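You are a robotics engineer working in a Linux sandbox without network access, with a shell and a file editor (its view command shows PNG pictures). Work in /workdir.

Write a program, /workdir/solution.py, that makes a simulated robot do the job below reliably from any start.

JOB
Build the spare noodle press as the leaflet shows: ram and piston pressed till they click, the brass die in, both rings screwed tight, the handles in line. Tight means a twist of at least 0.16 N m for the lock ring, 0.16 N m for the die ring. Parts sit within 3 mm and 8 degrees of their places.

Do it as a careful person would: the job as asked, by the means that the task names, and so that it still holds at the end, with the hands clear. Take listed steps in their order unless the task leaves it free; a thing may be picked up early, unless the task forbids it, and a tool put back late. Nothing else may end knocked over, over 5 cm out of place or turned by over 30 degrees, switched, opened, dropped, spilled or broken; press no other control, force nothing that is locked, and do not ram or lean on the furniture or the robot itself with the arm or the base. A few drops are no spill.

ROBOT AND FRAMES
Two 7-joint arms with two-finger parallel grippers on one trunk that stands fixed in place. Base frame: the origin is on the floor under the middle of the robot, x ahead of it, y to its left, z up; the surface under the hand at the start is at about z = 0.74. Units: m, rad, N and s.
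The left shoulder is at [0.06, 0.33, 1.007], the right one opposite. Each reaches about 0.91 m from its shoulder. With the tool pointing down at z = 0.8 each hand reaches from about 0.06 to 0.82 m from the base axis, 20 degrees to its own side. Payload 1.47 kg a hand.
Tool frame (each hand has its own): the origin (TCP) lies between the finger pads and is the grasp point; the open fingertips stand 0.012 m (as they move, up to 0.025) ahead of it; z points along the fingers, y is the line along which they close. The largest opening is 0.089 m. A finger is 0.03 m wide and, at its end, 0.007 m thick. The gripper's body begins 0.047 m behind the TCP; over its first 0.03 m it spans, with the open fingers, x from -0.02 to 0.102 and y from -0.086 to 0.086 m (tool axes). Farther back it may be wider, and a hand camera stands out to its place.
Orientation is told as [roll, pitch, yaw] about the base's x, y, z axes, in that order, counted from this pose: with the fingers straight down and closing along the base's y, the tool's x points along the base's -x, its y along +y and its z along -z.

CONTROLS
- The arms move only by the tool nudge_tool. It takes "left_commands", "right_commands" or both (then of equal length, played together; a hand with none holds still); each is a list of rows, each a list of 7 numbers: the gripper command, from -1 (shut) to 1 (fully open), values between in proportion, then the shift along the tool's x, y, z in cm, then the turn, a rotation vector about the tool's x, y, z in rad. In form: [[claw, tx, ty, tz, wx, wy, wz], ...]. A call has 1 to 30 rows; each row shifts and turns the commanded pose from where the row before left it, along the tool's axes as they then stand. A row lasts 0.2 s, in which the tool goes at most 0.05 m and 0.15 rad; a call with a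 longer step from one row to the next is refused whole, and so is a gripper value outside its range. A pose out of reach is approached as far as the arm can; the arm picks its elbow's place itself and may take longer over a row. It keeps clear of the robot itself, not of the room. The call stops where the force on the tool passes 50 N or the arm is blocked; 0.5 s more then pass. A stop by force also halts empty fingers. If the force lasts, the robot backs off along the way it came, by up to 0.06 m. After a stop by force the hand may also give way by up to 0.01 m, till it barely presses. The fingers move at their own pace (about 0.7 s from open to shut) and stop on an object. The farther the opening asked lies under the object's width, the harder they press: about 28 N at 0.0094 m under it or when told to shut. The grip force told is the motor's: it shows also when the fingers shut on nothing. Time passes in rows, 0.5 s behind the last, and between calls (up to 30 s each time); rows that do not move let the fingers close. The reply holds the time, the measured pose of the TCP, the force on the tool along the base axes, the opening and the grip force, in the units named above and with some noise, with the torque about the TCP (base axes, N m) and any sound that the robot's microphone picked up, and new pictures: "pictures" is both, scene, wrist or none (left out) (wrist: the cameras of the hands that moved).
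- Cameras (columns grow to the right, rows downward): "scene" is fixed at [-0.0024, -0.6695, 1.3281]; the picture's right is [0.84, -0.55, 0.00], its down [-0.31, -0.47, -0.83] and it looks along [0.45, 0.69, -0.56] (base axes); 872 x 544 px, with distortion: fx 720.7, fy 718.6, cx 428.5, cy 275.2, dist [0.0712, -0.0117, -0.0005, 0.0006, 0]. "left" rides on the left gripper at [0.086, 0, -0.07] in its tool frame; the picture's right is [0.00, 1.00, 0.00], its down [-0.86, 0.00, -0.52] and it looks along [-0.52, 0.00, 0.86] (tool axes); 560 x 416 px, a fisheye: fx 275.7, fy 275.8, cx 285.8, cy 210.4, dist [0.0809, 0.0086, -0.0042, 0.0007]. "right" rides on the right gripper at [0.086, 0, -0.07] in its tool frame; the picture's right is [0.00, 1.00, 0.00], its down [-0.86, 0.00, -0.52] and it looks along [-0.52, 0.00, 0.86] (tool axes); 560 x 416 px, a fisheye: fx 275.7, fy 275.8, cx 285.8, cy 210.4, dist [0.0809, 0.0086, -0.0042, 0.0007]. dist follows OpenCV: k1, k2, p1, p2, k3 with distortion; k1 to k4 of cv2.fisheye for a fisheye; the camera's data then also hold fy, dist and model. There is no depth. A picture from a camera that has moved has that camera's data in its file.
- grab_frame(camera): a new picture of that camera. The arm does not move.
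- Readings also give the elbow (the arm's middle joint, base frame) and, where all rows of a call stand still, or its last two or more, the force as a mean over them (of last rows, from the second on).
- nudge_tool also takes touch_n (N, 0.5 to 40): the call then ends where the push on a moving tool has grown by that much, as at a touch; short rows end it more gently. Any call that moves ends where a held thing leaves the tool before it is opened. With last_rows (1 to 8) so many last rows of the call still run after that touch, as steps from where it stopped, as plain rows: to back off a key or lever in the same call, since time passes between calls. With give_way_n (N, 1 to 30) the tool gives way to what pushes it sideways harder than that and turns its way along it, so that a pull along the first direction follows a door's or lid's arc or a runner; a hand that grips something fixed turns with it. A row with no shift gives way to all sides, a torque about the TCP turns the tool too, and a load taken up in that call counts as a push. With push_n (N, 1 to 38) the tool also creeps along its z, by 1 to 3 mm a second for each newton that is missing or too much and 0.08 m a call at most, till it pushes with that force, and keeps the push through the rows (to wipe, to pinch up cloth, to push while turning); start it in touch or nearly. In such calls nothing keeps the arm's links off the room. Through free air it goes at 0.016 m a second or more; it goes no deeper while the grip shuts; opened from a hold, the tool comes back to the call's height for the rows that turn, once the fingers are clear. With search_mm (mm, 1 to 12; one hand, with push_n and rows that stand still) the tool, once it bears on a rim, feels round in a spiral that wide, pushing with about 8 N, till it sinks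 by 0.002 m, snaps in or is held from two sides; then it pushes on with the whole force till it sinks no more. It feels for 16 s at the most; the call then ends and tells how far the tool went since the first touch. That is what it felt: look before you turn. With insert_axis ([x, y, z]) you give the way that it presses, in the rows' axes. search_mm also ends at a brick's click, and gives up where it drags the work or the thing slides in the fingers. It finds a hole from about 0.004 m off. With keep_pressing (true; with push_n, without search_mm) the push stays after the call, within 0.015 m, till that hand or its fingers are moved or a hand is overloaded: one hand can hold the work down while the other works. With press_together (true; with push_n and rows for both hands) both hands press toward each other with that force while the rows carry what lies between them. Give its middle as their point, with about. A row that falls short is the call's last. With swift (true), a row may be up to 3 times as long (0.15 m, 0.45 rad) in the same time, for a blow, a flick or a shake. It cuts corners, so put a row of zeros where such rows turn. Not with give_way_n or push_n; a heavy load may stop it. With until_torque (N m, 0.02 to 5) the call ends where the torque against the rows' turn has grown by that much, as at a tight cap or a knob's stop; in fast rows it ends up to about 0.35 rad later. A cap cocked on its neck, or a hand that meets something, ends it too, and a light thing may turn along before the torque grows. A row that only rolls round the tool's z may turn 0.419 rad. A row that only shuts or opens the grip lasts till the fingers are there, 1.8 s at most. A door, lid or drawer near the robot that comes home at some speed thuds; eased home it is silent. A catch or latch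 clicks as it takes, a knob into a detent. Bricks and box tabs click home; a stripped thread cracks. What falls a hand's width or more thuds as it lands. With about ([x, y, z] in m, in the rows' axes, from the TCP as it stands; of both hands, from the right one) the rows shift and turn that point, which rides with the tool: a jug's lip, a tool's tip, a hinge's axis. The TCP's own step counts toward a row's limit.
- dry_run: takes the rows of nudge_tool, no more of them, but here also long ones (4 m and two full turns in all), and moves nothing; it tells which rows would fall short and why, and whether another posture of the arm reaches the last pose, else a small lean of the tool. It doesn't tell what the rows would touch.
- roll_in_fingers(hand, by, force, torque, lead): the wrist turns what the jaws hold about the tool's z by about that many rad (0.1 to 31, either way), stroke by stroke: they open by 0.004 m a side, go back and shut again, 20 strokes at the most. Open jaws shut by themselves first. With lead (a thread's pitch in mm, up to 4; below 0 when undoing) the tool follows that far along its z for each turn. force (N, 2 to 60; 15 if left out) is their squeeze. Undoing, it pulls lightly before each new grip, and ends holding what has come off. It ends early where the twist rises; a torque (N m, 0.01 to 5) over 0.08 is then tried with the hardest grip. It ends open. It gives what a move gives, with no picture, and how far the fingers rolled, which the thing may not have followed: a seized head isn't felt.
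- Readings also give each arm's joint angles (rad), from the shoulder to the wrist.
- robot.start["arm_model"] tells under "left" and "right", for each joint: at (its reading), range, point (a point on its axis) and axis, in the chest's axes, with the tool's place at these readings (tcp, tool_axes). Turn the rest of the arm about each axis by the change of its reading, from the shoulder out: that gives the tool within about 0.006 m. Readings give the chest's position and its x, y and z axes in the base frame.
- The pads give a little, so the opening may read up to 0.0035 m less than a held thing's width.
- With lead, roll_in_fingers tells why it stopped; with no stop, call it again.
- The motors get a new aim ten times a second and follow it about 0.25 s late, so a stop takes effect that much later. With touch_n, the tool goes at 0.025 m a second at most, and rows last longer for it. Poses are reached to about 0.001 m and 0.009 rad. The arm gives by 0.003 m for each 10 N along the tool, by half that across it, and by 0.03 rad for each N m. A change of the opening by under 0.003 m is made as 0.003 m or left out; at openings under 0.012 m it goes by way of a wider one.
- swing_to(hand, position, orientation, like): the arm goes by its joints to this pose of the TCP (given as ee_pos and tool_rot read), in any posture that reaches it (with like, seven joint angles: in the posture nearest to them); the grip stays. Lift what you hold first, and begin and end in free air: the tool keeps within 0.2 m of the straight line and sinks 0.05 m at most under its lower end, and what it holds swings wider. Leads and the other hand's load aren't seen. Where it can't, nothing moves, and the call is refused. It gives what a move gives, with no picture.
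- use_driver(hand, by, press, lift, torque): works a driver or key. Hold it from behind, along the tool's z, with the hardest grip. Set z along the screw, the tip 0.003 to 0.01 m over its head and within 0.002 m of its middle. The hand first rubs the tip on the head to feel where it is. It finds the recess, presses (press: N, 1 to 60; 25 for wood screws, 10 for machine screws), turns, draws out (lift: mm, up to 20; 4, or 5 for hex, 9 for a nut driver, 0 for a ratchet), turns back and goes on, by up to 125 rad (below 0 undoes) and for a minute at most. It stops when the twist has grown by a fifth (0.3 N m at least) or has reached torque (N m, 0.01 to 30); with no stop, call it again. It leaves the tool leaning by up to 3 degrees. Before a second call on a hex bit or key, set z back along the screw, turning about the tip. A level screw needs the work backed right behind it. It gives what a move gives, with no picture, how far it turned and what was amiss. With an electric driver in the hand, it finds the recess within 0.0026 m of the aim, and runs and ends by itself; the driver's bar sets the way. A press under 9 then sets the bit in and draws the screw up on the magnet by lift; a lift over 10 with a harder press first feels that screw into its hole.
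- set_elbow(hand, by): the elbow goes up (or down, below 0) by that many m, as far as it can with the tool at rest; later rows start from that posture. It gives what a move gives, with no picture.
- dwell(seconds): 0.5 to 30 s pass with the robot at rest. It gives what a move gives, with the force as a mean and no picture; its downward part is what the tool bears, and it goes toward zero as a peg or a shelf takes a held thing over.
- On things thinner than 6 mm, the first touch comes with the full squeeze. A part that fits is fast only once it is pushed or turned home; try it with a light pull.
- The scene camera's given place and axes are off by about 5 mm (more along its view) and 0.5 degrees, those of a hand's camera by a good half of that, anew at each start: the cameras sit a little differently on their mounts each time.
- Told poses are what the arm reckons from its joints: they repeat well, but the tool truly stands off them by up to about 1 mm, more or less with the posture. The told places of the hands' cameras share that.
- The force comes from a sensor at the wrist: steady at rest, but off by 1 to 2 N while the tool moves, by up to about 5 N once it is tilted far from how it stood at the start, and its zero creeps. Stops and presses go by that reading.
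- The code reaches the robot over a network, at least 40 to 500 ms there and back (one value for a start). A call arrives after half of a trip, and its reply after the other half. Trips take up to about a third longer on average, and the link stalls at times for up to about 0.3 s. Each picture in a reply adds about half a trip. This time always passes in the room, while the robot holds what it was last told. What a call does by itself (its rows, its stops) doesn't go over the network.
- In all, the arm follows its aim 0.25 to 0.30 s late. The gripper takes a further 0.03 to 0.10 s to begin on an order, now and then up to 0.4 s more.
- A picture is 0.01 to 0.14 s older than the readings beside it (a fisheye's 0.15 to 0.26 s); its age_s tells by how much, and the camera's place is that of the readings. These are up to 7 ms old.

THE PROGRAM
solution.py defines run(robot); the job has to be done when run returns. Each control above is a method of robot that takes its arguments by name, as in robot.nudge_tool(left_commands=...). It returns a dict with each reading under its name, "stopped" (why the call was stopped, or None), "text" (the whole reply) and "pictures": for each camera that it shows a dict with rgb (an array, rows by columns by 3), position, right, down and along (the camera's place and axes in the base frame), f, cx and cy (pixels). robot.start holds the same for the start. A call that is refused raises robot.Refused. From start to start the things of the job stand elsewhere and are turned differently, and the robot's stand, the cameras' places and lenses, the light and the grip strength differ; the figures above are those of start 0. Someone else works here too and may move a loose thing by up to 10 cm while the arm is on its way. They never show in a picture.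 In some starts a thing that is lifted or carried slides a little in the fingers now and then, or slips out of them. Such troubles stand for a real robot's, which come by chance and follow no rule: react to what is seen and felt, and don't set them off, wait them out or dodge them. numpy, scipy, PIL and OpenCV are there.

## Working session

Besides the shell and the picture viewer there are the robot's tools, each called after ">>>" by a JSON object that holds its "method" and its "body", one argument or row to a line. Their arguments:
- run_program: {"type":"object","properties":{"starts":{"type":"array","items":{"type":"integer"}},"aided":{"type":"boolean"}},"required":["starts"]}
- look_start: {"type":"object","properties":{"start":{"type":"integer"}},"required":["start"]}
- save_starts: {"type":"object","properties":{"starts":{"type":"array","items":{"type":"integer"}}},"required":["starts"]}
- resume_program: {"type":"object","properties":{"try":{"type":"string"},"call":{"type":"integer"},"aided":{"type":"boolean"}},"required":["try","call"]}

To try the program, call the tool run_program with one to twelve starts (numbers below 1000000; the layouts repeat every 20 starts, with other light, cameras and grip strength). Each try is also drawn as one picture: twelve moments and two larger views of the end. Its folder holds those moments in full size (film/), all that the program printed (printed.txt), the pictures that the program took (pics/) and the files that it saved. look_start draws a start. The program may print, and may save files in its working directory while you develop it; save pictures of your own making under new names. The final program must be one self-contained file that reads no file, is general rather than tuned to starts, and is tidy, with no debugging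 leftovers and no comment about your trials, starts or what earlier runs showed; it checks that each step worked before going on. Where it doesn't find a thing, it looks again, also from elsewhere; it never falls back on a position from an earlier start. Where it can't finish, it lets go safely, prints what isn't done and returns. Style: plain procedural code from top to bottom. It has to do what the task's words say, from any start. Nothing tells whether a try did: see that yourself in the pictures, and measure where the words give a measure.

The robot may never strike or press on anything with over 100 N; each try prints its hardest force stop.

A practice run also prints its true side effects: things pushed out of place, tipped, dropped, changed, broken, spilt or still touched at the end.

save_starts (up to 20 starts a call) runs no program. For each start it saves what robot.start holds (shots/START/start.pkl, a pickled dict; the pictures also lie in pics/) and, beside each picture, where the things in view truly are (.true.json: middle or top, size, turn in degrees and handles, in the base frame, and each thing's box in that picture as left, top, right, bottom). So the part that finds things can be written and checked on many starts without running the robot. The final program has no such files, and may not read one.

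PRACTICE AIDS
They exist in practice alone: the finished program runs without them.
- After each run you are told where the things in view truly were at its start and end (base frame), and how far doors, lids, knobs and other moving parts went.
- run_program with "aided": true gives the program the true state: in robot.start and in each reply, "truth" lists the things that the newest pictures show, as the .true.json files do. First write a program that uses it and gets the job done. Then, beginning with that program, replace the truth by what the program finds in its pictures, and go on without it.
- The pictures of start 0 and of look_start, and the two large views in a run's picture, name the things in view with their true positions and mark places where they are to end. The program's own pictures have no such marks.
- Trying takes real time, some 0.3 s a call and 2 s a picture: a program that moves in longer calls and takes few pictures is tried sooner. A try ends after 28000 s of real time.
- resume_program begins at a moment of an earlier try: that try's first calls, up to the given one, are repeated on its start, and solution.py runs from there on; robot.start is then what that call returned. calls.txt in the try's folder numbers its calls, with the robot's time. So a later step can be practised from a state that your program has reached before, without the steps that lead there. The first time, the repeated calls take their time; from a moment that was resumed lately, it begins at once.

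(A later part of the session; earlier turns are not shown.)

>>> {"method": "run_program", "body": {
  "starts": [21,22,24,25,26,27,28,29,30],
  "aided": true
}}

```text
start 21: the program ran to its end; ended at 93 s after 49 calls; force stops 0; side effects: none; picture: runs/017_start21/film.png
truly, at the start (base frame, m): pale wooden handle middle [0.527, -0.168, 0.749], turned 164.0 degrees; pipe barrel middle [0.574, 0.09, 0.792], turned -123.0 degrees; dark wooden handle middle [0.448, 0.072, 0.749], turned 92.0 degrees; ribbed sleeve middle [0.611, -0.288, 0.759], turned -161.0 degrees; brass noodle die middle [0.53, -0.298, 0.747], turned 145.0 degrees; wooden ram middle [0.367, 0.278, 0.754], turned -157.0 degrees; piston head middle [0.619, 0.294, 0.748], turned -43.0 degrees; lock ring middle [0.316, -0.139, 0.748], turned -122.0 degrees; die ring middle [0.476, 0.304, 0.751], turned -13.0 degrees; slotted ribbon die middle [0.39, -0.32, 0.747], turned -60.0 degrees; leaflet middle [0.808, -0.087, 0.873], turned -86.0 degrees
truly, at the end (base frame, m): pale wooden handle middle [0.527, -0.168, 0.749], turned 164.0 degrees; pipe barrel middle [0.574, 0.09, 0.792], turned -123.0 degrees; dark wooden handle middle [0.448, 0.072, 0.749], turned 92.0 degrees; ribbed sleeve middle [0.611, -0.288, 0.759], turned -161.0 degrees; brass noodle die middle [0.53, -0.298, 0.747], turned 145.0 degrees; wooden ram middle [0.367, 0.278, 0.754], turned -157.0 degrees; piston head middle [0.619, 0.294, 0.748], turned -43.0 degrees; lock ring middle [0.316, -0.139, 0.748], turned -122.0 degrees; die ring middle [0.476, 0.304, 0.751], turned -13.0 degrees; pink mesh rack middle [0.385, -0.515, 0.75], turned -90.0 degrees; slotted ribbon die middle [0.39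, -0.32, 0.747], turned -60.0 degrees; bamboo spacer middle [0.33, -0.7, 0.757], turned -90.0 degrees; pink mesh rack middle [0.585, -0.585, 0.75], turned -70.0 degrees
truly, parts that move: light switch rocker turns from -7 (shut) to 7 (open) degrees: 7 at the start, 7 to 7 on the way, 7 at the end

start 22: the program ran to its end; ended at 119 s after 50 calls; force stops 0; side effects: none; picture: runs/017_start22/film.png
truly, at the start (base frame, m): pale wooden handle middle [0.461, 0.082, 0.749], turned 166.0 degrees; pipe barrel middle [0.431, -0.102, 0.792], turned 18.0 degrees; dark wooden handle middle [0.322, 0.317, 0.749], turned -111.0 degrees; ribbed sleeve middle [0.566, -0.104, 0.759], turned -82.0 degrees; brass noodle die middle [0.557, -0.368, 0.747], turned 37.0 degrees; wooden ram middle [0.51, 0.308, 0.754], turned 116.0 degrees; piston head middle [0.602, 0.221, 0.748], turned 162.0 degrees; lock ring middle [0.297, -0.039, 0.748], turned 151.0 degrees; die ring middle [0.624, 0.292, 0.751], turned -8.0 degrees; slotted ribbon die middle [0.34, -0.27, 0.747], turned -60.0 degrees; leaflet middle [0.764, -0.014, 0.873], turned -93.0 degrees
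truly, at the end (base frame, m): pale wooden handle middle [0.461, 0.082, 0.749], turned 166.0 degrees; pipe barrel middle [0.431, -0.102, 0.792], turned 18.0 degrees; dark wooden handle middle [0.322, 0.317, 0.749], turned -111.0 degrees; ribbed sleeve middle [0.566, -0.104, 0.759], turned -82.0 degrees; brass noodle die middle [0.557, -0.368, 0.747], turned 37.0 degrees; wooden ram middle [0.51, 0.308, 0.754], turned 116.0 degrees; piston head middle [0.602, 0.221, 0.748], turned 162.0 degrees; lock ring middle [0.297, -0.039, 0.748], turned 151.0 degrees; die ring middle [0.624, 0.292, 0.751], turned -8.0 degrees; pink mesh rack middle [0.335, -0.465, 0.75], turned -90.0 degrees; bamboo spacer middle [0.28, -0.65, 0.757], turned -90.0 degrees; slotted ribbon die middle [0.34, -0.27, 0.747], turned -60.0 degrees; pink mesh rack middle [0.535, -0.535, 0.75], turned -70.0 degrees; tower foot middle [0.43, -0.75, 0.796], turned -90.0 degrees

start 24: the program ran to its end; ended at 95 s after 49 calls; force stops 0; side effects: none; picture: runs/017_start24/film.png
truly, at the start (base frame, m): pale wooden handle middle [0.488, -0.108, 0.749], turned 91.0 degrees; pipe barrel middle [0.626, -0.178, 0.792], turned 156.0 degrees; dark wooden handle middle [0.36, -0.027, 0.749], turned -84.0 degrees; ribbed sleeve middle [0.547, -0.416, 0.759], turned 169.0 degrees; brass noodle die middle [0.622, -0.289, 0.747], turned 166.0 degrees; wooden ram middle [0.504, 0.158, 0.754], turned -111.0 degrees; piston head middle [0.459, 0.086, 0.748], turned -129.0 degrees; lock ring middle [0.337, -0.308, 0.748], turned -16.0 degrees; die ring middle [0.606, -0.016, 0.751], turned 72.0 degrees; slotted ribbon die middle [0.39, -0.47, 0.747], turned -60.0 degrees
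truly, at the end (base frame, m): pale wooden handle middle [0.488, -0.108, 0.749], turned 91.0 degrees; pipe barrel middle [0.626, -0.178, 0.792], turned 156.0 degrees; dark wooden handle middle [0.36, -0.027, 0.749], turned -84.0 degrees; ribbed sleeve middle [0.547, -0.416, 0.759], turned 169.0 degrees; brass noodle die middle [0.622, -0.289, 0.747], turned 166.0 degrees; wooden ram middle [0.504, 0.158, 0.754], turned -111.0 degrees; piston head middle [0.459, 0.086, 0.748], turned -129.0 degrees; lock ring middle [0.337, -0.308, 0.748], turned -16.0 degrees; die ring middle [0.606, -0.016, 0.751], turned 72.0 degrees; slotted ribbon die middle [0.39, -0.47, 0.747], turned -60.0 degrees; pink mesh rack middle [0.385, -0.665, 0.75], turned -90.0 degrees

start 25: the program ran to its end; ended at 96 s after 49 calls; force stops 0; side effects: none; picture: runs/017_start25/film.png
truly, at the start (base frame, m): pale wooden handle middle [0.561, -0.213, 0.749], turned 93.0 degrees; pipe barrel middle [0.428, -0.15, 0.792], turned 42.0 degrees; dark wooden handle middle [0.357, 0.052, 0.749], turned 112.0 degrees; ribbed sleeve middle [0.569, -0.423, 0.759], turned 120.0 degrees; brass noodle die middle [0.669, -0.111, 0.747], turned 90.0 degrees; wooden ram middle [0.504, 0.073, 0.754], turned 79.0 degrees; piston head middle [0.692, 0.041, 0.748], turned -75.0 degrees; lock ring middle [0.467, -0.34, 0.748], turned 138.0 degrees; die ring middle [0.718, 0.164, 0.751], turned 95.0 degrees; slotted ribbon die middle [0.44, -0.42, 0.747], turned -60.0 degrees
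truly, at the end (base frame, m): pale wooden handle middle [0.561, -0.213, 0.749], turned 93.0 degrees; pipe barrel middle [0.428, -0.15, 0.792], turned 42.0 degrees; dark wooden handle middle [0.357, 0.052, 0.749], turned 112.0 degrees; ribbed sleeve middle [0.569, -0.423, 0.759], turned 120.0 degrees; brass noodle die middle [0.669, -0.111, 0.747], turned 90.0 degrees; wooden ram middle [0.504, 0.073, 0.754], turned 79.0 degrees; piston head middle [0.692, 0.041, 0.748], turned -75.0 degrees; lock ring middle [0.467, -0.34, 0.748], turned 138.0 degrees; die ring middle [0.718, 0.164, 0.751], turned 95.0 degrees; slotted ribbon die middle [0.44, -0.42, 0.747], turned -60.0 degrees; pink mesh rack middle [0.435, -0.615, 0.75], turned -90.0 degrees; bamboo spacer middle [0.38, -0.8, 0.757], turned -90.0 degrees

start 26: the program ran to its end; ended at 97 s after 49 calls; force stops 0; side effects: none; picture: runs/017_start26/film.png
truly, at the start (base frame, m): pale wooden handle middle [0.53, 0.03, 0.749], turned -90.0 degrees; pipe barrel middle [0.682, 0.147, 0.792], turned 30.0 degrees; dark wooden handle middle [0.399, 0.221, 0.749], turned 112.0 degrees; ribbed sleeve middle [0.554, -0.171, 0.759], turned 150.0 degrees; brass noodle die middle [0.678, -0.187, 0.747], turned -92.0 degrees; wooden ram middle [0.773, 0.206, 0.754], turned -1.0 degrees; piston head middle [0.444, 0.004, 0.748], turned 52.0 degrees; lock ring middle [0.624, -0.093, 0.748], turned 176.0 degrees; die ring middle [0.618, 0.015, 0.751], turned 148.0 degrees; slotted ribbon die middle [0.44, -0.27, 0.747], turned -60.0 degrees; pink mesh rack middle [0.435, -0.465, 0.75], turned -90.0 degrees
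truly, at the end (base frame, m): pale wooden handle middle [0.53, 0.03, 0.749], turned -90.0 degrees; pipe barrel middle [0.682, 0.147, 0.792], turned 30.0 degrees; dark wooden handle middle [0.399, 0.221, 0.749], turned 112.0 degrees; ribbed sleeve middle [0.554, -0.171, 0.759], turned 150.0 degrees; brass noodle die middle [0.678, -0.187, 0.747], turned -92.0 degrees; wooden ram middle [0.773, 0.206, 0.754], turned -1.0 degrees; piston head middle [0.444, 0.004, 0.748], turned 52.0 degrees; lock ring middle [0.624, -0.093, 0.748], turned 176.0 degrees; die ring middle [0.618, 0.015, 0.751], turned 148.0 degrees; pink mesh rack middle [0.435, -0.465, 0.75], turned -90.0 degrees; bamboo spacer middle [0.38, -0.65, 0.757], turned -90.0 degrees; slotted ribbon die middle [0.44, -0.27, 0.747], turned -60.0 degrees

start 27: the program ran to its end; ended at 93 s after 49 calls; force stops 0; side effects: none; picture: runs/017_start27/film.png
truly, at the start (base frame, m): pale wooden handle middle [0.349, -0.159, 0.749], turned 176.0 degrees; pipe barrel middle [0.53, -0.161, 0.792], turned 161.0 degrees; dark wooden handle middle [0.583, 0.043, 0.749], turned -80.0 degrees; ribbed sleeve middle [0.269, -0.25, 0.759], turned 6.0 degrees; brass noodle die middle [0.48, -0.419, 0.747], turned 56.0 degrees; wooden ram middle [0.641, 0.251, 0.754], turned -45.0 degrees; piston head middle [0.466, 0.066, 0.748], turned -173.0 degrees; lock ring middle [0.543, -0.293, 0.748], turned -124.0 degrees; die ring middle [0.386, 0.268, 0.751], turned -95.0 degrees; slotted ribbon die middle [0.34, -0.37, 0.747], turned -60.0 degrees; leaflet middle [0.772, -0.066, 0.873], turned -87.0 degrees; pink mesh rack middle [0.335, -0.565, 0.75], turned -90.0 degrees
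truly, at the end (base frame, m): pale wooden handle middle [0.349, -0.159, 0.749], turned 176.0 degrees; pipe barrel middle [0.53, -0.161, 0.792], turned 161.0 degrees; dark wooden handle middle [0.583, 0.043, 0.749], turned -80.0 degrees; ribbed sleeve middle [0.269, -0.25, 0.759], turned 6.0 degrees; brass noodle die middle [0.48, -0.419, 0.747], turned 56.0 degrees; wooden ram middle [0.641, 0.251, 0.754], turned -45.0 degrees; piston head middle [0.466, 0.066, 0.748], turned -173.0 degrees; lock ring middle [0.543, -0.293, 0.748], turned -124.0 degrees; die ring middle [0.386, 0.268, 0.751], turned -95.0 degrees; slotted ribbon die middle [0.34, -0.37, 0.747], turned -60.0 degrees; pink mesh rack middle [0.335, -0.565, 0.75], turned -90.0 degrees; bamboo spacer middle [0.28, -0.75, 0.757], turned -90.0 degrees; pink mesh rack middle [0.535, -0.635, 0.75], turned -70.0 degrees
truly, parts that move: light switch rocker turns from -7 (shut) to 7 (open) degrees: 7 at the start, 7 to 7 on the way, 7 at the end

start 28: the program ran to its end; ended at 103 s after 49 calls; force stops 0; side effects: none; picture: runs/017_start28/film.png
truly, at the start (base frame, m): pale wooden handle middle [0.46, -0.066, 0.749], turned 84.0 degrees; pipe barrel middle [0.553, -0.332, 0.792], turned 44.0 degrees; dark wooden handle middle [0.3, -0.027, 0.749], turned 95.0 degrees; ribbed sleeve middle [0.384, -0.322, 0.759], turned 122.0 degrees; brass noodle die middle [0.464, -0.38, 0.747], turned 125.0 degrees; wooden ram middle [0.564, -0.156, 0.754], turned 30.0 degrees; piston head middle [0.496, 0.164, 0.748], turned 69.0 degrees; lock ring middle [0.297, -0.26, 0.748], turned -47.0 degrees; die ring middle [0.408, 0.137, 0.751], turned 166.0 degrees; leaflet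 middle [0.734, -0.11, 0.873], turned -93.0 degrees; slotted ribbon die middle [0.34, -0.47, 0.747], turned -60.0 degrees
truly, at the end (base frame, m): pale wooden handle middle [0.46, -0.066, 0.749], turned 84.0 degrees; pipe barrel middle [0.553, -0.332, 0.792], turned 44.0 degrees; dark wooden handle middle [0.3, -0.027, 0.749], turned 95.0 degrees; ribbed sleeve middle [0.384, -0.322, 0.759], turned 122.0 degrees; brass noodle die middle [0.464, -0.38, 0.747], turned 125.0 degrees; wooden ram middle [0.564, -0.156, 0.754], turned 30.0 degrees; piston head middle [0.496, 0.164, 0.748], turned 69.0 degrees; lock ring middle [0.297, -0.26, 0.748], turned -47.0 degrees; die ring middle [0.408, 0.137, 0.751], turned 166.0 degrees; slotted ribbon die middle [0.34, -0.47, 0.747], turned -60.0 degrees; pink mesh rack middle [0.335, -0.665, 0.75], turned -90.0 degrees

start 29: the program ran to its end; ended at 115 s after 49 calls; force stops 0; side effects: none; picture: runs/017_start29/film.png
truly, at the start (base frame, m): pale wooden handle middle [0.542, -0.238, 0.749], turned 86.0 degrees; pipe barrel middle [0.337, -0.144, 0.792], turned 148.0 degrees; dark wooden handle middle [0.287, 0.133, 0.749], turned 78.0 degrees; ribbed sleeve middle [0.427, -0.399, 0.759], turned 138.0 degrees; brass noodle die middle [0.305, -0.278, 0.747], turned 10.0 degrees; wooden ram middle [0.443, -0.007, 0.754], turned -137.0 degrees; piston head middle [0.461, 0.291, 0.748], turned 83.0 degrees; lock ring middle [0.44, -0.272, 0.748], turned -163.0 degrees; die ring middle [0.56, -0.011, 0.751], turned -129.0 degrees; slotted ribbon die middle [0.34, -0.37, 0.747], turned -60.0 degrees; leaflet middle [0.766, -0.074, 0.873], turned -88.0 degrees; pink mesh rack middle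 [0.335, -0.565, 0.75], turned -90.0 degrees
truly, at the end (base frame, m): pale wooden handle middle [0.542, -0.238, 0.749], turned 86.0 degrees; pipe barrel middle [0.337, -0.144, 0.792], turned 148.0 degrees; dark wooden handle middle [0.287, 0.133, 0.749], turned 78.0 degrees; ribbed sleeve middle [0.427, -0.399, 0.759], turned 138.0 degrees; brass noodle die middle [0.305, -0.278, 0.747], turned 10.0 degrees; wooden ram middle [0.443, -0.007, 0.754], turned -137.0 degrees; piston head middle [0.461, 0.291, 0.748], turned 83.0 degrees; lock ring middle [0.44, -0.272, 0.748], turned -163.0 degrees; die ring middle [0.56, -0.011, 0.751], turned -129.0 degrees; slotted ribbon die middle [0.34, -0.37, 0.747], turned -60.0 degrees; pink mesh rack middle [0.335, -0.565, 0.75], turned -90.0 degrees; bamboo spacer middle [0.28, -0.75, 0.757], turned -90.0 degrees; pink mesh rack middle [0.535, -0.635, 0.75], turned -70.0 degrees

start 30: the program ran to its end; ended at 101 s after 49 calls; force stops 0; side effects: none; picture: runs/017_start30/film.png
truly, at the start (base frame, m): pale wooden handle middle [0.447, 0.015, 0.749], turned -100.0 degrees; pipe barrel middle [0.293, -0.135, 0.792], turned 146.0 degrees; dark wooden handle middle [0.317, 0.208, 0.749], turned 92.0 degrees; ribbed sleeve middle [0.324, -0.054, 0.759], turned -67.0 degrees; brass noodle die middle [0.399, -0.17, 0.747], turned -139.0 degrees; wooden ram middle [0.674, 0.354, 0.754], turned 17.0 degrees; piston head middle [0.545, 0.17, 0.748], turned -124.0 degrees; lock ring middle [0.468, -0.249, 0.748], turned -39.0 degrees; die ring middle [0.487, 0.284, 0.751], turned -79.0 degrees; leaflet middle [0.674, -0.092, 0.873], turned -100.0 degrees; slotted ribbon die middle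 [0.34, -0.27, 0.747], turned -60.0 degrees
truly, at the end (base frame, m): pale wooden handle middle [0.447, 0.015, 0.749], turned -100.0 degrees; pipe barrel middle [0.293, -0.135, 0.792], turned 146.0 degrees; dark wooden handle middle [0.317, 0.208, 0.749], turned 92.0 degrees; ribbed sleeve middle [0.324, -0.054, 0.759], turned -67.0 degrees; brass noodle die middle [0.399, -0.17, 0.747], turned -139.0 degrees; wooden ram middle [0.674, 0.354, 0.754], turned 17.0 degrees; piston head middle [0.545, 0.17, 0.748], turned -124.0 degrees; lock ring middle [0.468, -0.249, 0.748], turned -39.0 degrees; die ring middle [0.487, 0.284, 0.751], turned -79.0 degrees; pink mesh rack middle [0.335, -0.465, 0.75], turned -90.0 degrees; bamboo spacer middle [0.28, -0.65, 0.757], turned -90.0 degrees; slotted ribbon die middle [0.34, -0.27, 0.747], turned -60.0 degrees; pink mesh rack middle [0.535, -0.535, 0.75], turned -70.0 degrees; tower foot middle [0.43, -0.75, 0.796], turned -90.0 degrees
truly, parts that move: light switch rocker turns from -7 (shut) to 7 (open) degrees: 7 at the start, 7 to 7 on the way, 7 at the end
```

>>> {"method": "run_program", "body": {
  "starts": [31,32,33,34,35,36,37,38,39],
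  "aided": true
}}

```text
start 31: the program ran to its end; ended at 116 s after 49 calls; force stops 0; side effects: none; picture: runs/018_start31/film.png
truly, at the start (base frame, m): pale wooden handle middle [0.558, -0.225, 0.749], turned -9.0 degrees; pipe barrel middle [0.365, -0.252, 0.792], turned -7.0 degrees; dark wooden handle middle [0.357, 0.007, 0.749], turned -92.0 degrees; ribbed sleeve middle [0.453, 0.011, 0.759], turned 23.0 degrees; brass noodle die middle [0.597, -0.107, 0.747], turned 159.0 degrees; wooden ram middle [0.586, 0.167, 0.754], turned -120.0 degrees; piston head middle [0.456, 0.298, 0.748], turned -68.0 degrees; lock ring middle [0.492, -0.117, 0.748], turned 122.0 degrees; die ring middle [0.441, 0.131, 0.751], turned 1.0 degrees; slotted ribbon die middle [0.44, -0.32, 0.747], turned -60.0 degrees
truly, at the end (base frame, m): pale wooden handle middle [0.558, -0.225, 0.749], turned -9.0 degrees; pipe barrel middle [0.365, -0.252, 0.792], turned -7.0 degrees; dark wooden handle middle [0.357, 0.007, 0.749], turned -92.0 degrees; ribbed sleeve middle [0.453, 0.011, 0.759], turned 23.0 degrees; brass noodle die middle [0.597, -0.107, 0.747], turned 159.0 degrees; wooden ram middle [0.586, 0.167, 0.754], turned -120.0 degrees; piston head middle [0.456, 0.298, 0.748], turned -68.0 degrees; lock ring middle [0.492, -0.117, 0.748], turned 122.0 degrees; die ring middle [0.441, 0.131, 0.751], turned 1.0 degrees; pink mesh rack middle [0.435, -0.515, 0.75], turned -90.0 degrees; slotted ribbon die middle [0.44, -0.32, 0.747], turned -60.0 degrees; bamboo spacer middle [0.38, -0.7, 0.757], turned -90.0 degrees

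start 32: the program ran to its end; ended at 91 s after 49 calls; force stops 0; side effects: none; picture: runs/018_start32/film.png
truly, at the start (base frame, m): pale wooden handle middle [0.529, -0.096, 0.749], turned 4.0 degrees; pipe barrel middle [0.675, -0.464, 0.792], turned 156.0 degrees; dark wooden handle middle [0.34, -0.023, 0.749], turned -87.0 degrees; ribbed sleeve middle [0.474, -0.182, 0.759], turned -3.0 degrees; brass noodle die middle [0.607, -0.297, 0.747], turned -124.0 degrees; wooden ram middle [0.67, 0.18, 0.754], turned -71.0 degrees; piston head middle [0.49, -0.27, 0.748], turned 35.0 degrees; lock ring middle [0.33, -0.279, 0.748], turned 177.0 degrees; die ring middle [0.531, 0.145, 0.751], turned 118.0 degrees; slotted ribbon die middle [0.39, -0.47, 0.747], turned -60.0 degrees
truly, at the end (base frame, m): pale wooden handle middle [0.529, -0.096, 0.749], turned 4.0 degrees; pipe barrel middle [0.675, -0.464, 0.792], turned 156.0 degrees; dark wooden handle middle [0.34, -0.023, 0.749], turned -87.0 degrees; ribbed sleeve middle [0.474, -0.182, 0.759], turned -3.0 degrees; brass noodle die middle [0.607, -0.297, 0.747], turned -124.0 degrees; wooden ram middle [0.67, 0.18, 0.754], turned -71.0 degrees; piston head middle [0.49, -0.27, 0.748], turned 35.0 degrees; lock ring middle [0.33, -0.279, 0.748], turned 177.0 degrees; die ring middle [0.531, 0.145, 0.751], turned 118.0 degrees; slotted ribbon die middle [0.39, -0.47, 0.747], turned -60.0 degrees; pink mesh rack middle [0.385, -0.665, 0.75], turned -90.0 degrees

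start 33: the program ran to its end; ended at 102 s after 49 calls; force stops 0; side effects: none; picture: runs/018_start33/film.png
truly, at the start (base frame, m): pale wooden handle middle [0.505, -0.004, 0.749], turned -76.0 degrees; pipe barrel middle [0.512, -0.339, 0.792], turned -114.0 degrees; dark wooden handle middle [0.409, 0.263, 0.749], turned -143.0 degrees; ribbed sleeve middle [0.334, -0.146, 0.759], turned -119.0 degrees; brass noodle die middle [0.381, -0.06, 0.747], turned 28.0 degrees; wooden ram middle [0.61, 0.272, 0.754], turned 24.0 degrees; piston head middle [0.61, -0.068, 0.748], turned 123.0 degrees; lock ring middle [0.584, -0.226, 0.748], turned 117.0 degrees; die ring middle [0.653, 0.153, 0.751], turned 128.0 degrees; slotted ribbon die middle [0.39, -0.32, 0.747], turned -60.0 degrees
truly, at the end (base frame, m): pale wooden handle middle [0.505, -0.004, 0.749], turned -76.0 degrees; pipe barrel middle [0.512, -0.339, 0.792], turned -114.0 degrees; dark wooden handle middle [0.409, 0.263, 0.749], turned -143.0 degrees; ribbed sleeve middle [0.334, -0.146, 0.759], turned -119.0 degrees; brass noodle die middle [0.381, -0.06, 0.747], turned 28.0 degrees; wooden ram middle [0.61, 0.272, 0.754], turned 24.0 degrees; piston head middle [0.61, -0.068, 0.748], turned 123.0 degrees; lock ring middle [0.584, -0.226, 0.748], turned 117.0 degrees; die ring middle [0.653, 0.153, 0.751], turned 128.0 degrees; pink mesh rack middle [0.385, -0.515, 0.75], turned -90.0 degrees; slotted ribbon die middle [0.39, -0.32, 0.747], turned -60.0 degrees; bamboo spacer middle [0.33, -0.7, 0.757], turned -90.0 degrees; pink mesh rack middle [0.585, -0.585, 0.75], turned -70.0 degrees

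start 34: the program ran to its end; ended at 104 s after 49 calls; force stops 0; side effects: none; picture: runs/018_start34/film.png
truly, at the start (base frame, m): pale wooden handle middle [0.394, -0.191, 0.749], turned 5.0 degrees; pipe barrel middle [0.611, -0.172, 0.792], turned -113.0 degrees; dark wooden handle middle [0.329, 0.053, 0.749], turned -112.0 degrees; ribbed sleeve middle [0.516, -0.375, 0.759], turned 98.0 degrees; brass noodle die middle [0.571, -0.027, 0.747], turned -67.0 degrees; wooden ram middle [0.336, 0.277, 0.754], turned 117.0 degrees; piston head middle [0.464, 0.082, 0.748], turned 145.0 degrees; lock ring middle [0.527, -0.291, 0.748], turned -114.0 degrees; die ring middle [0.496, -0.095, 0.751], turned 56.0 degrees; slotted ribbon die middle [0.39, -0.37, 0.747], turned -60.0 degrees
truly, at the end (base frame, m): pale wooden handle middle [0.394, -0.191, 0.749], turned 5.0 degrees; pipe barrel middle [0.611, -0.172, 0.792], turned -113.0 degrees; dark wooden handle middle [0.329, 0.053, 0.749], turned -112.0 degrees; ribbed sleeve middle [0.516, -0.375, 0.759], turned 98.0 degrees; brass noodle die middle [0.571, -0.027, 0.747], turned -67.0 degrees; wooden ram middle [0.336, 0.277, 0.754], turned 117.0 degrees; piston head middle [0.464, 0.082, 0.748], turned 145.0 degrees; lock ring middle [0.527, -0.291, 0.748], turned -114.0 degrees; die ring middle [0.496, -0.095, 0.751], turned 56.0 degrees; slotted ribbon die middle [0.39, -0.37, 0.747], turned -60.0 degrees; pink mesh rack middle [0.385, -0.565, 0.75], turned -90.0 degrees; bamboo spacer middle [0.33, -0.75, 0.757], turned -90.0 degrees; pink mesh rack middle [0.585, -0.635, 0.75], turned -70.0 degrees

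start 35: the program ran to its end; ended at 110 s after 49 calls; force stops 0; side effects: none; picture: runs/018_start35/film.png
truly, at the start (base frame, m): pale wooden handle middle [0.653, 0.017, 0.749], turned -90.0 degrees; pipe barrel middle [0.543, -0.299, 0.792], turned 47.0 degrees; dark wooden handle middle [0.361, 0.186, 0.749], turned -71.0 degrees; ribbed sleeve middle [0.327, -0.068, 0.759], turned 130.0 degrees; brass noodle die middle [0.46, -0.061, 0.747], turned -130.0 degrees; wooden ram middle [0.566, 0.022, 0.754], turned -4.0 degrees; piston head middle [0.488, 0.052, 0.748], turned 150.0 degrees; lock ring middle [0.446, -0.234, 0.748], turned -17.0 degrees; die ring middle [0.617, 0.248, 0.751], turned 102.0 degrees; slotted ribbon die middle [0.39, -0.37, 0.747], turned -60.0 degrees; leaflet middle [0.828, -0.048, 0.873], turned -88.0 degrees
truly, at the end (base frame, m): pale wooden handle middle [0.653, 0.017, 0.749], turned -90.0 degrees; pipe barrel middle [0.543, -0.299, 0.792], turned 47.0 degrees; dark wooden handle middle [0.361, 0.186, 0.749], turned -71.0 degrees; ribbed sleeve middle [0.327, -0.068, 0.759], turned 130.0 degrees; brass noodle die middle [0.46, -0.061, 0.747], turned -130.0 degrees; wooden ram middle [0.566, 0.022, 0.754], turned -4.0 degrees; piston head middle [0.488, 0.052, 0.748], turned 150.0 degrees; lock ring middle [0.446, -0.234, 0.748], turned -17.0 degrees; die ring middle [0.617, 0.248, 0.751], turned 102.0 degrees; slotted ribbon die middle [0.39, -0.37, 0.747], turned -60.0 degrees; pink mesh rack middle [0.385, -0.565, 0.75], turned -90.0 degrees; bamboo spacer middle [0.33, -0.75, 0.757], turned -90.0 degrees; pink mesh rack middle [0.585, -0.635, 0.75], turned -70.0 degrees

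start 36: the program ran to its end; ended at 92 s after 49 calls; force stops 0; side effects: none; picture: runs/018_start36/film.png
truly, at the start (base frame, m): pale wooden handle middle [0.397, -0.039, 0.749], turned -100.0 degrees; pipe barrel middle [0.577, -0.155, 0.792], turned -138.0 degrees; dark wooden handle middle [0.272, -0.001, 0.749], turned 80.0 degrees; ribbed sleeve middle [0.514, -0.041, 0.759], turned 154.0 degrees; brass noodle die middle [0.321, -0.247, 0.747], turned 102.0 degrees; wooden ram middle [0.481, 0.176, 0.754], turned 162.0 degrees; piston head middle [0.614, -0.048, 0.748], turned -20.0 degrees; lock ring middle [0.414, -0.266, 0.748], turned 121.0 degrees; die ring middle [0.695, 0.287, 0.751], turned -159.0 degrees; leaflet middle [0.756, -0.073, 0.873], turned -90.0 degrees; slotted ribbon die middle [0.34, -0.32, 0.747], turned -60.0 degrees; pink mesh rack middle [0.535, -0.585, 0.75], turned -70.0 degrees; pink mesh rack middle [0.335, -0.515, 0.75], turned -90.0 degrees
truly, at the end (base frame, m): pale wooden handle middle [0.397, -0.039, 0.749], turned -100.0 degrees; pipe barrel middle [0.577, -0.155, 0.792], turned -138.0 degrees; dark wooden handle middle [0.272, -0.001, 0.749], turned 80.0 degrees; ribbed sleeve middle [0.514, -0.041, 0.759], turned 154.0 degrees; brass noodle die middle [0.321, -0.247, 0.747], turned 102.0 degrees; wooden ram middle [0.481, 0.176, 0.754], turned 162.0 degrees; piston head middle [0.614, -0.048, 0.748], turned -20.0 degrees; lock ring middle [0.414, -0.266, 0.748], turned 121.0 degrees; die ring middle [0.695, 0.287, 0.751], turned -159.0 degrees; pink mesh rack middle [0.335, -0.515, 0.75], turned -90.0 degrees; slotted ribbon die middle [0.34, -0.32, 0.747], turned -60.0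 degrees; bamboo spacer middle [0.28, -0.7, 0.757], turned -90.0 degrees; pink mesh rack middle [0.535, -0.585, 0.75], turned -70.0 degrees

start 37: the program ran to its end; ended at 96 s after 49 calls; force stops 0; side effects: none; picture: runs/018_start37/film.png
truly, at the start (base frame, m): pale wooden handle middle [0.479, -0.053, 0.749], turned -17.0 degrees; pipe barrel middle [0.556, -0.194, 0.792], turned 156.0 degrees; dark wooden handle middle [0.288, 0.165, 0.749], turned -89.0 degrees; ribbed sleeve middle [0.621, -0.286, 0.759], turned -26.0 degrees; brass noodle die middle [0.48, 0.081, 0.747], turned 36.0 degrees; wooden ram middle [0.669, -0.059, 0.754], turned 167.0 degrees; piston head middle [0.471, 0.242, 0.748], turned 25.0 degrees; lock ring middle [0.363, -0.218, 0.748], turned 136.0 degrees; die ring middle [0.591, 0.119, 0.751], turned -154.0 degrees; slotted ribbon die middle [0.39, -0.32, 0.747], turned -60.0 degrees; leaflet middle [0.817, -0.034, 0.873], turned -92.0 degrees
truly, at the end (base frame, m): pale wooden handle middle [0.479, -0.053, 0.749], turned -17.0 degrees; pipe barrel middle [0.556, -0.194, 0.792], turned 156.0 degrees; dark wooden handle middle [0.288, 0.165, 0.749], turned -89.0 degrees; ribbed sleeve middle [0.621, -0.286, 0.759], turned -26.0 degrees; brass noodle die middle [0.48, 0.081, 0.747], turned 36.0 degrees; wooden ram middle [0.669, -0.059, 0.754], turned 167.0 degrees; piston head middle [0.471, 0.242, 0.748], turned 25.0 degrees; lock ring middle [0.363, -0.218, 0.748], turned 136.0 degrees; die ring middle [0.591, 0.119, 0.751], turned -154.0 degrees; pink mesh rack middle [0.385, -0.515, 0.75], turned -90.0 degrees; slotted ribbon die middle [0.39, -0.32, 0.747], turned -60.0 degrees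; bamboo spacer middle [0.33, -0.7, 0.757], turned -90.0 degrees; pink mesh rack middle [0.585, -0.585, 0.75], turned -70.0 degrees

start 38: the program ran to its end; ended at 107 s after 49 calls; force stops 0; side effects: none; picture: runs/018_start38/film.png
truly, at the start (base frame, m): pale wooden handle middle [0.41, -0.088, 0.749], turned -13.0 degrees; pipe barrel middle [0.542, -0.333, 0.792], turned -123.0 degrees; dark wooden handle middle [0.375, 0.085, 0.749], turned -176.0 degrees; ribbed sleeve middle [0.361, -0.204, 0.759], turned 2.0 degrees; brass noodle die middle [0.337, -0.282, 0.747], turned -163.0 degrees; wooden ram middle [0.657, 0.149, 0.754], turned 96.0 degrees; piston head middle [0.58, 0.08, 0.748], turned 44.0 degrees; lock ring middle [0.52, -0.217, 0.748], turned 122.0 degrees; die ring middle [0.602, 0.264, 0.751], turned -28.0 degrees; slotted ribbon die middle [0.34, -0.37, 0.747], turned -60.0 degrees; leaflet middle [0.746, -0.15, 0.873], turned -96.0 degrees
truly, at the end (base frame, m): pale wooden handle middle [0.41, -0.088, 0.749], turned -13.0 degrees; pipe barrel middle [0.542, -0.333, 0.792], turned -123.0 degrees; dark wooden handle middle [0.375, 0.085, 0.749], turned -176.0 degrees; ribbed sleeve middle [0.361, -0.204, 0.759], turned 2.0 degrees; brass noodle die middle [0.337, -0.282, 0.747], turned -163.0 degrees; wooden ram middle [0.657, 0.149, 0.754], turned 96.0 degrees; piston head middle [0.58, 0.08, 0.748], turned 44.0 degrees; lock ring middle [0.52, -0.217, 0.748], turned 122.0 degrees; die ring middle [0.602, 0.264, 0.751], turned -28.0 degrees; slotted ribbon die middle [0.34, -0.37, 0.747], turned -60.0 degrees; pink mesh rack middle [0.335, -0.565, 0.75], turned -90.0 degrees; bamboo spacer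 middle [0.28, -0.75, 0.757], turned -90.0 degrees; pink mesh rack middle [0.535, -0.635, 0.75], turned -70.0 degrees

start 39: the program ran to its end; ended at 105 s after 49 calls; force stops 0; side effects: none; picture: runs/018_start39/film.png
truly, at the start (base frame, m): pale wooden handle middle [0.411, -0.227, 0.749], turned 89.0 degrees; pipe barrel middle [0.603, -0.329, 0.792], turned -83.0 degrees; dark wooden handle middle [0.411, 0.076, 0.749], turned -83.0 degrees; ribbed sleeve middle [0.321, -0.25, 0.759], turned 122.0 degrees; brass noodle die middle [0.526, -0.282, 0.747], turned 159.0 degrees; wooden ram middle [0.542, -0.151, 0.754], turned 43.0 degrees; piston head middle [0.325, -0.118, 0.748], turned -139.0 degrees; lock ring middle [0.547, -0.429, 0.748], turned 125.0 degrees; die ring middle [0.634, 0.071, 0.751], turned -110.0 degrees; slotted ribbon die middle [0.39, -0.47, 0.747], turned -60.0 degrees
truly, at the end (base frame, m): pale wooden handle middle [0.411, -0.227, 0.749], turned 89.0 degrees; pipe barrel middle [0.603, -0.329, 0.792], turned -83.0 degrees; dark wooden handle middle [0.411, 0.076, 0.749], turned -83.0 degrees; ribbed sleeve middle [0.321, -0.25, 0.759], turned 122.0 degrees; brass noodle die middle [0.526, -0.282, 0.747], turned 159.0 degrees; wooden ram middle [0.542, -0.151, 0.754], turned 43.0 degrees; piston head middle [0.325, -0.118, 0.748], turned -139.0 degrees; lock ring middle [0.547, -0.429, 0.748], turned 125.0 degrees; die ring middle [0.634, 0.071, 0.751], turned -110.0 degrees; slotted ribbon die middle [0.39, -0.47, 0.747], turned -60.0 degrees; pink mesh rack middle [0.385, -0.665, 0.75], turned -90.0 degrees
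```

```bash
cd /workdir/dev && cat > data.py <<'E'
import pickle,glob,numpy as np
NAMES={'pale wooden handle':'pale','dark wooden handle':'dark','pipe barrel':'barrel','ribbed sleeve':'sleeve','brass noodle die':'die','wooden ram':'ram','piston head':'piston','lock ring':'lock','die ring':'cap','slotted ribbon die':'slot','leaflet':'leaflet'}
def load(s):
    D=pickle.load(open(glob.glob(f'/workdir/runs/01[678]_start{s}/data.pkl')[0],'rb'))
    T={}
    for d in D:
        for t in d['truth']:
            T[NAMES.get(t['name'],t['name'])]=t
    return D,T
E
python - <<'E'
import sys; sys.path.insert(0,'/workdir/dev')
from data import *
import cv2
D,T=load(23)
ims=[d['pic']['rgb'][:,:,::-1] for d in D[:12]]
cv2.imwrite('/tmp/m.png',cv2.resize(np.vstack([np.hstack(ims[k:k+4]) for k in range(0,12,4)]),None,fx=0.8,fy=0.8,interpolation=cv2.INTER_AREA))
ims=[load(s)[0][13]['pic']['rgb'][:,:,::-1] for s in range(20,40)]
cv2.imwrite('/tmp/m2.png',cv2.resize(np.vstack([np.hstack(ims[k:k+5]) for k in range(0,20,5)]),None,fx=0.68,fy=0.68,interpolation=cv2.INTER_AREA))
for s in range(20,40):
    D,T=load(s); print(s,T.get('leaflet',{}).get('centre'),T.get('leaflet',{}).get('yaw'),[ (round(D[k]['pic']['f'],1),D[k]['pic']['cx'],D[k]['pic']['cy'],D[k]['pic']['rgb'].shape, np.round(D[k]['R'].T@(D[k]['pic']['position']-D[k]['pos']),4).tolist(),np.round(D[k]['R'].T@(D[k]['pic']['along']),3).tolist()) for k in (0,)])
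E
```

```text
20 [0.735, 0.068, 0.873] -93.0 [(275.7, 285.8, 210.4, (416, 560, 3), [0.0866, 0.0002, -0.07], [-0.52, 0.001, 0.854])]
21 [0.808, -0.087, 0.873] -86.0 [(275.7, 285.8, 210.4, (416, 560, 3), [0.0859, 0.0008, -0.0698], [-0.519, -0.0, 0.855])]
22 [0.764, -0.014, 0.873] -93.0 [(275.7, 285.8, 210.4, (416, 560, 3), [0.0869, 0.0004, -0.0697], [-0.516, 0.0, 0.856])]
23 None None [(275.7, 285.8, 210.4, (416, 560, 3), [0.0864, -0.0007, -0.0695], [-0.516, -0.002, 0.856])]
24 [0.813, -0.188, 0.873] -92.0 [(275.7, 285.8, 210.4, (416, 560, 3), [0.0869, -0.0002, -0.0697], [-0.518, -0.0, 0.855])]
25 [0.856, -0.101, 0.873] -92.0 [(275.7, 285.8, 210.4, (416, 560, 3), [0.0859, 0.0008, -0.0697], [-0.518, 0.001, 0.855])]
26 [0.859, -0.087, 0.873] -83.0 [(275.7, 285.8, 210.4, (416, 560, 3), [0.0858, -0.0003, -0.0696], [-0.518, -0.002, 0.856])]
27 [0.772, -0.066, 0.873] -87.0 [(275.7, 285.8, 210.4, (416, 560, 3), [0.0857, 0.0005, -0.0696], [-0.519, 0.0, 0.855])]
28 [0.734, -0.11, 0.873] -93.0 [(275.7, 285.8, 210.4, (416, 560, 3), [0.0858, 0.0009, -0.0696], [-0.515, -0.002, 0.857])]
29 [0.766, -0.074, 0.873] -88.0 [(275.7, 285.8, 210.4, (416, 560, 3), [0.0867, 0.001, -0.0698], [-0.518, 0.0, 0.855])]
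30 [0.674, -0.092, 0.873] -100.0 [(275.7, 285.8, 210.4, (416, 560, 3), [0.087, 0.0007, -0.0698], [-0.519, -0.001, 0.855])]
31 [0.867, -0.056, 0.873] -95.0 [(275.7, 285.8, 210.4, (416, 560, 3), [0.0868, 0.0001, -0.0701], [-0.516, 0.0, 0.856])]
32 [0.806, -0.187, 0.873] -83.0 [(275.7, 285.8, 210.4, (416, 560, 3), [0.0857, -0.0001, -0.0694], [-0.517, 0.0, 0.856])]
33 [0.818, 0.03, 0.873] -85.0 [(275.7, 285.8, 210.4, (416, 560, 3), [0.0865, -0.0002, -0.0696], [-0.517, 0.0, 0.856])]
34 [0.808, -0.065, 0.873] -89.0 [(275.7, 285.8, 210.4, (416, 560, 3), [0.0859, 0.0002, -0.0696], [-0.516, -0.002, 0.856])]
35 [0.828, -0.048, 0.873] -88.0 [(275.7, 285.8, 210.4, (416, 560, 3), [0.0867, -0.0008, -0.0696], [-0.518, -0.002, 0.855])]
36 [0.756, -0.073, 0.873] -90.0 [(275.7, 285.8, 210.4, (416, 560, 3), [0.0861, 0.0004, -0.0697], [-0.517, -0.001, 0.856])]
37 [0.817, -0.034, 0.873] -92.0 [(275.7, 285.8, 210.4, (416, 560, 3), [0.0858, 0.0, -0.0698], [-0.517, 0.0, 0.856])]
38 [0.746, -0.15, 0.873] -96.0 [(275.7, 285.8, 210.4, (416, 560, 3), [0.0863, -0.0005, -0.0698], [-0.517, -0.002, 0.856])]
39 [0.808, -0.29, 0.873] -84.0 [(275.7, 285.8, 210.4, (416, 560, 3), [0.0868, -0.0006, -0.0698], [-0.519, 0.0, 0.855])]
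```

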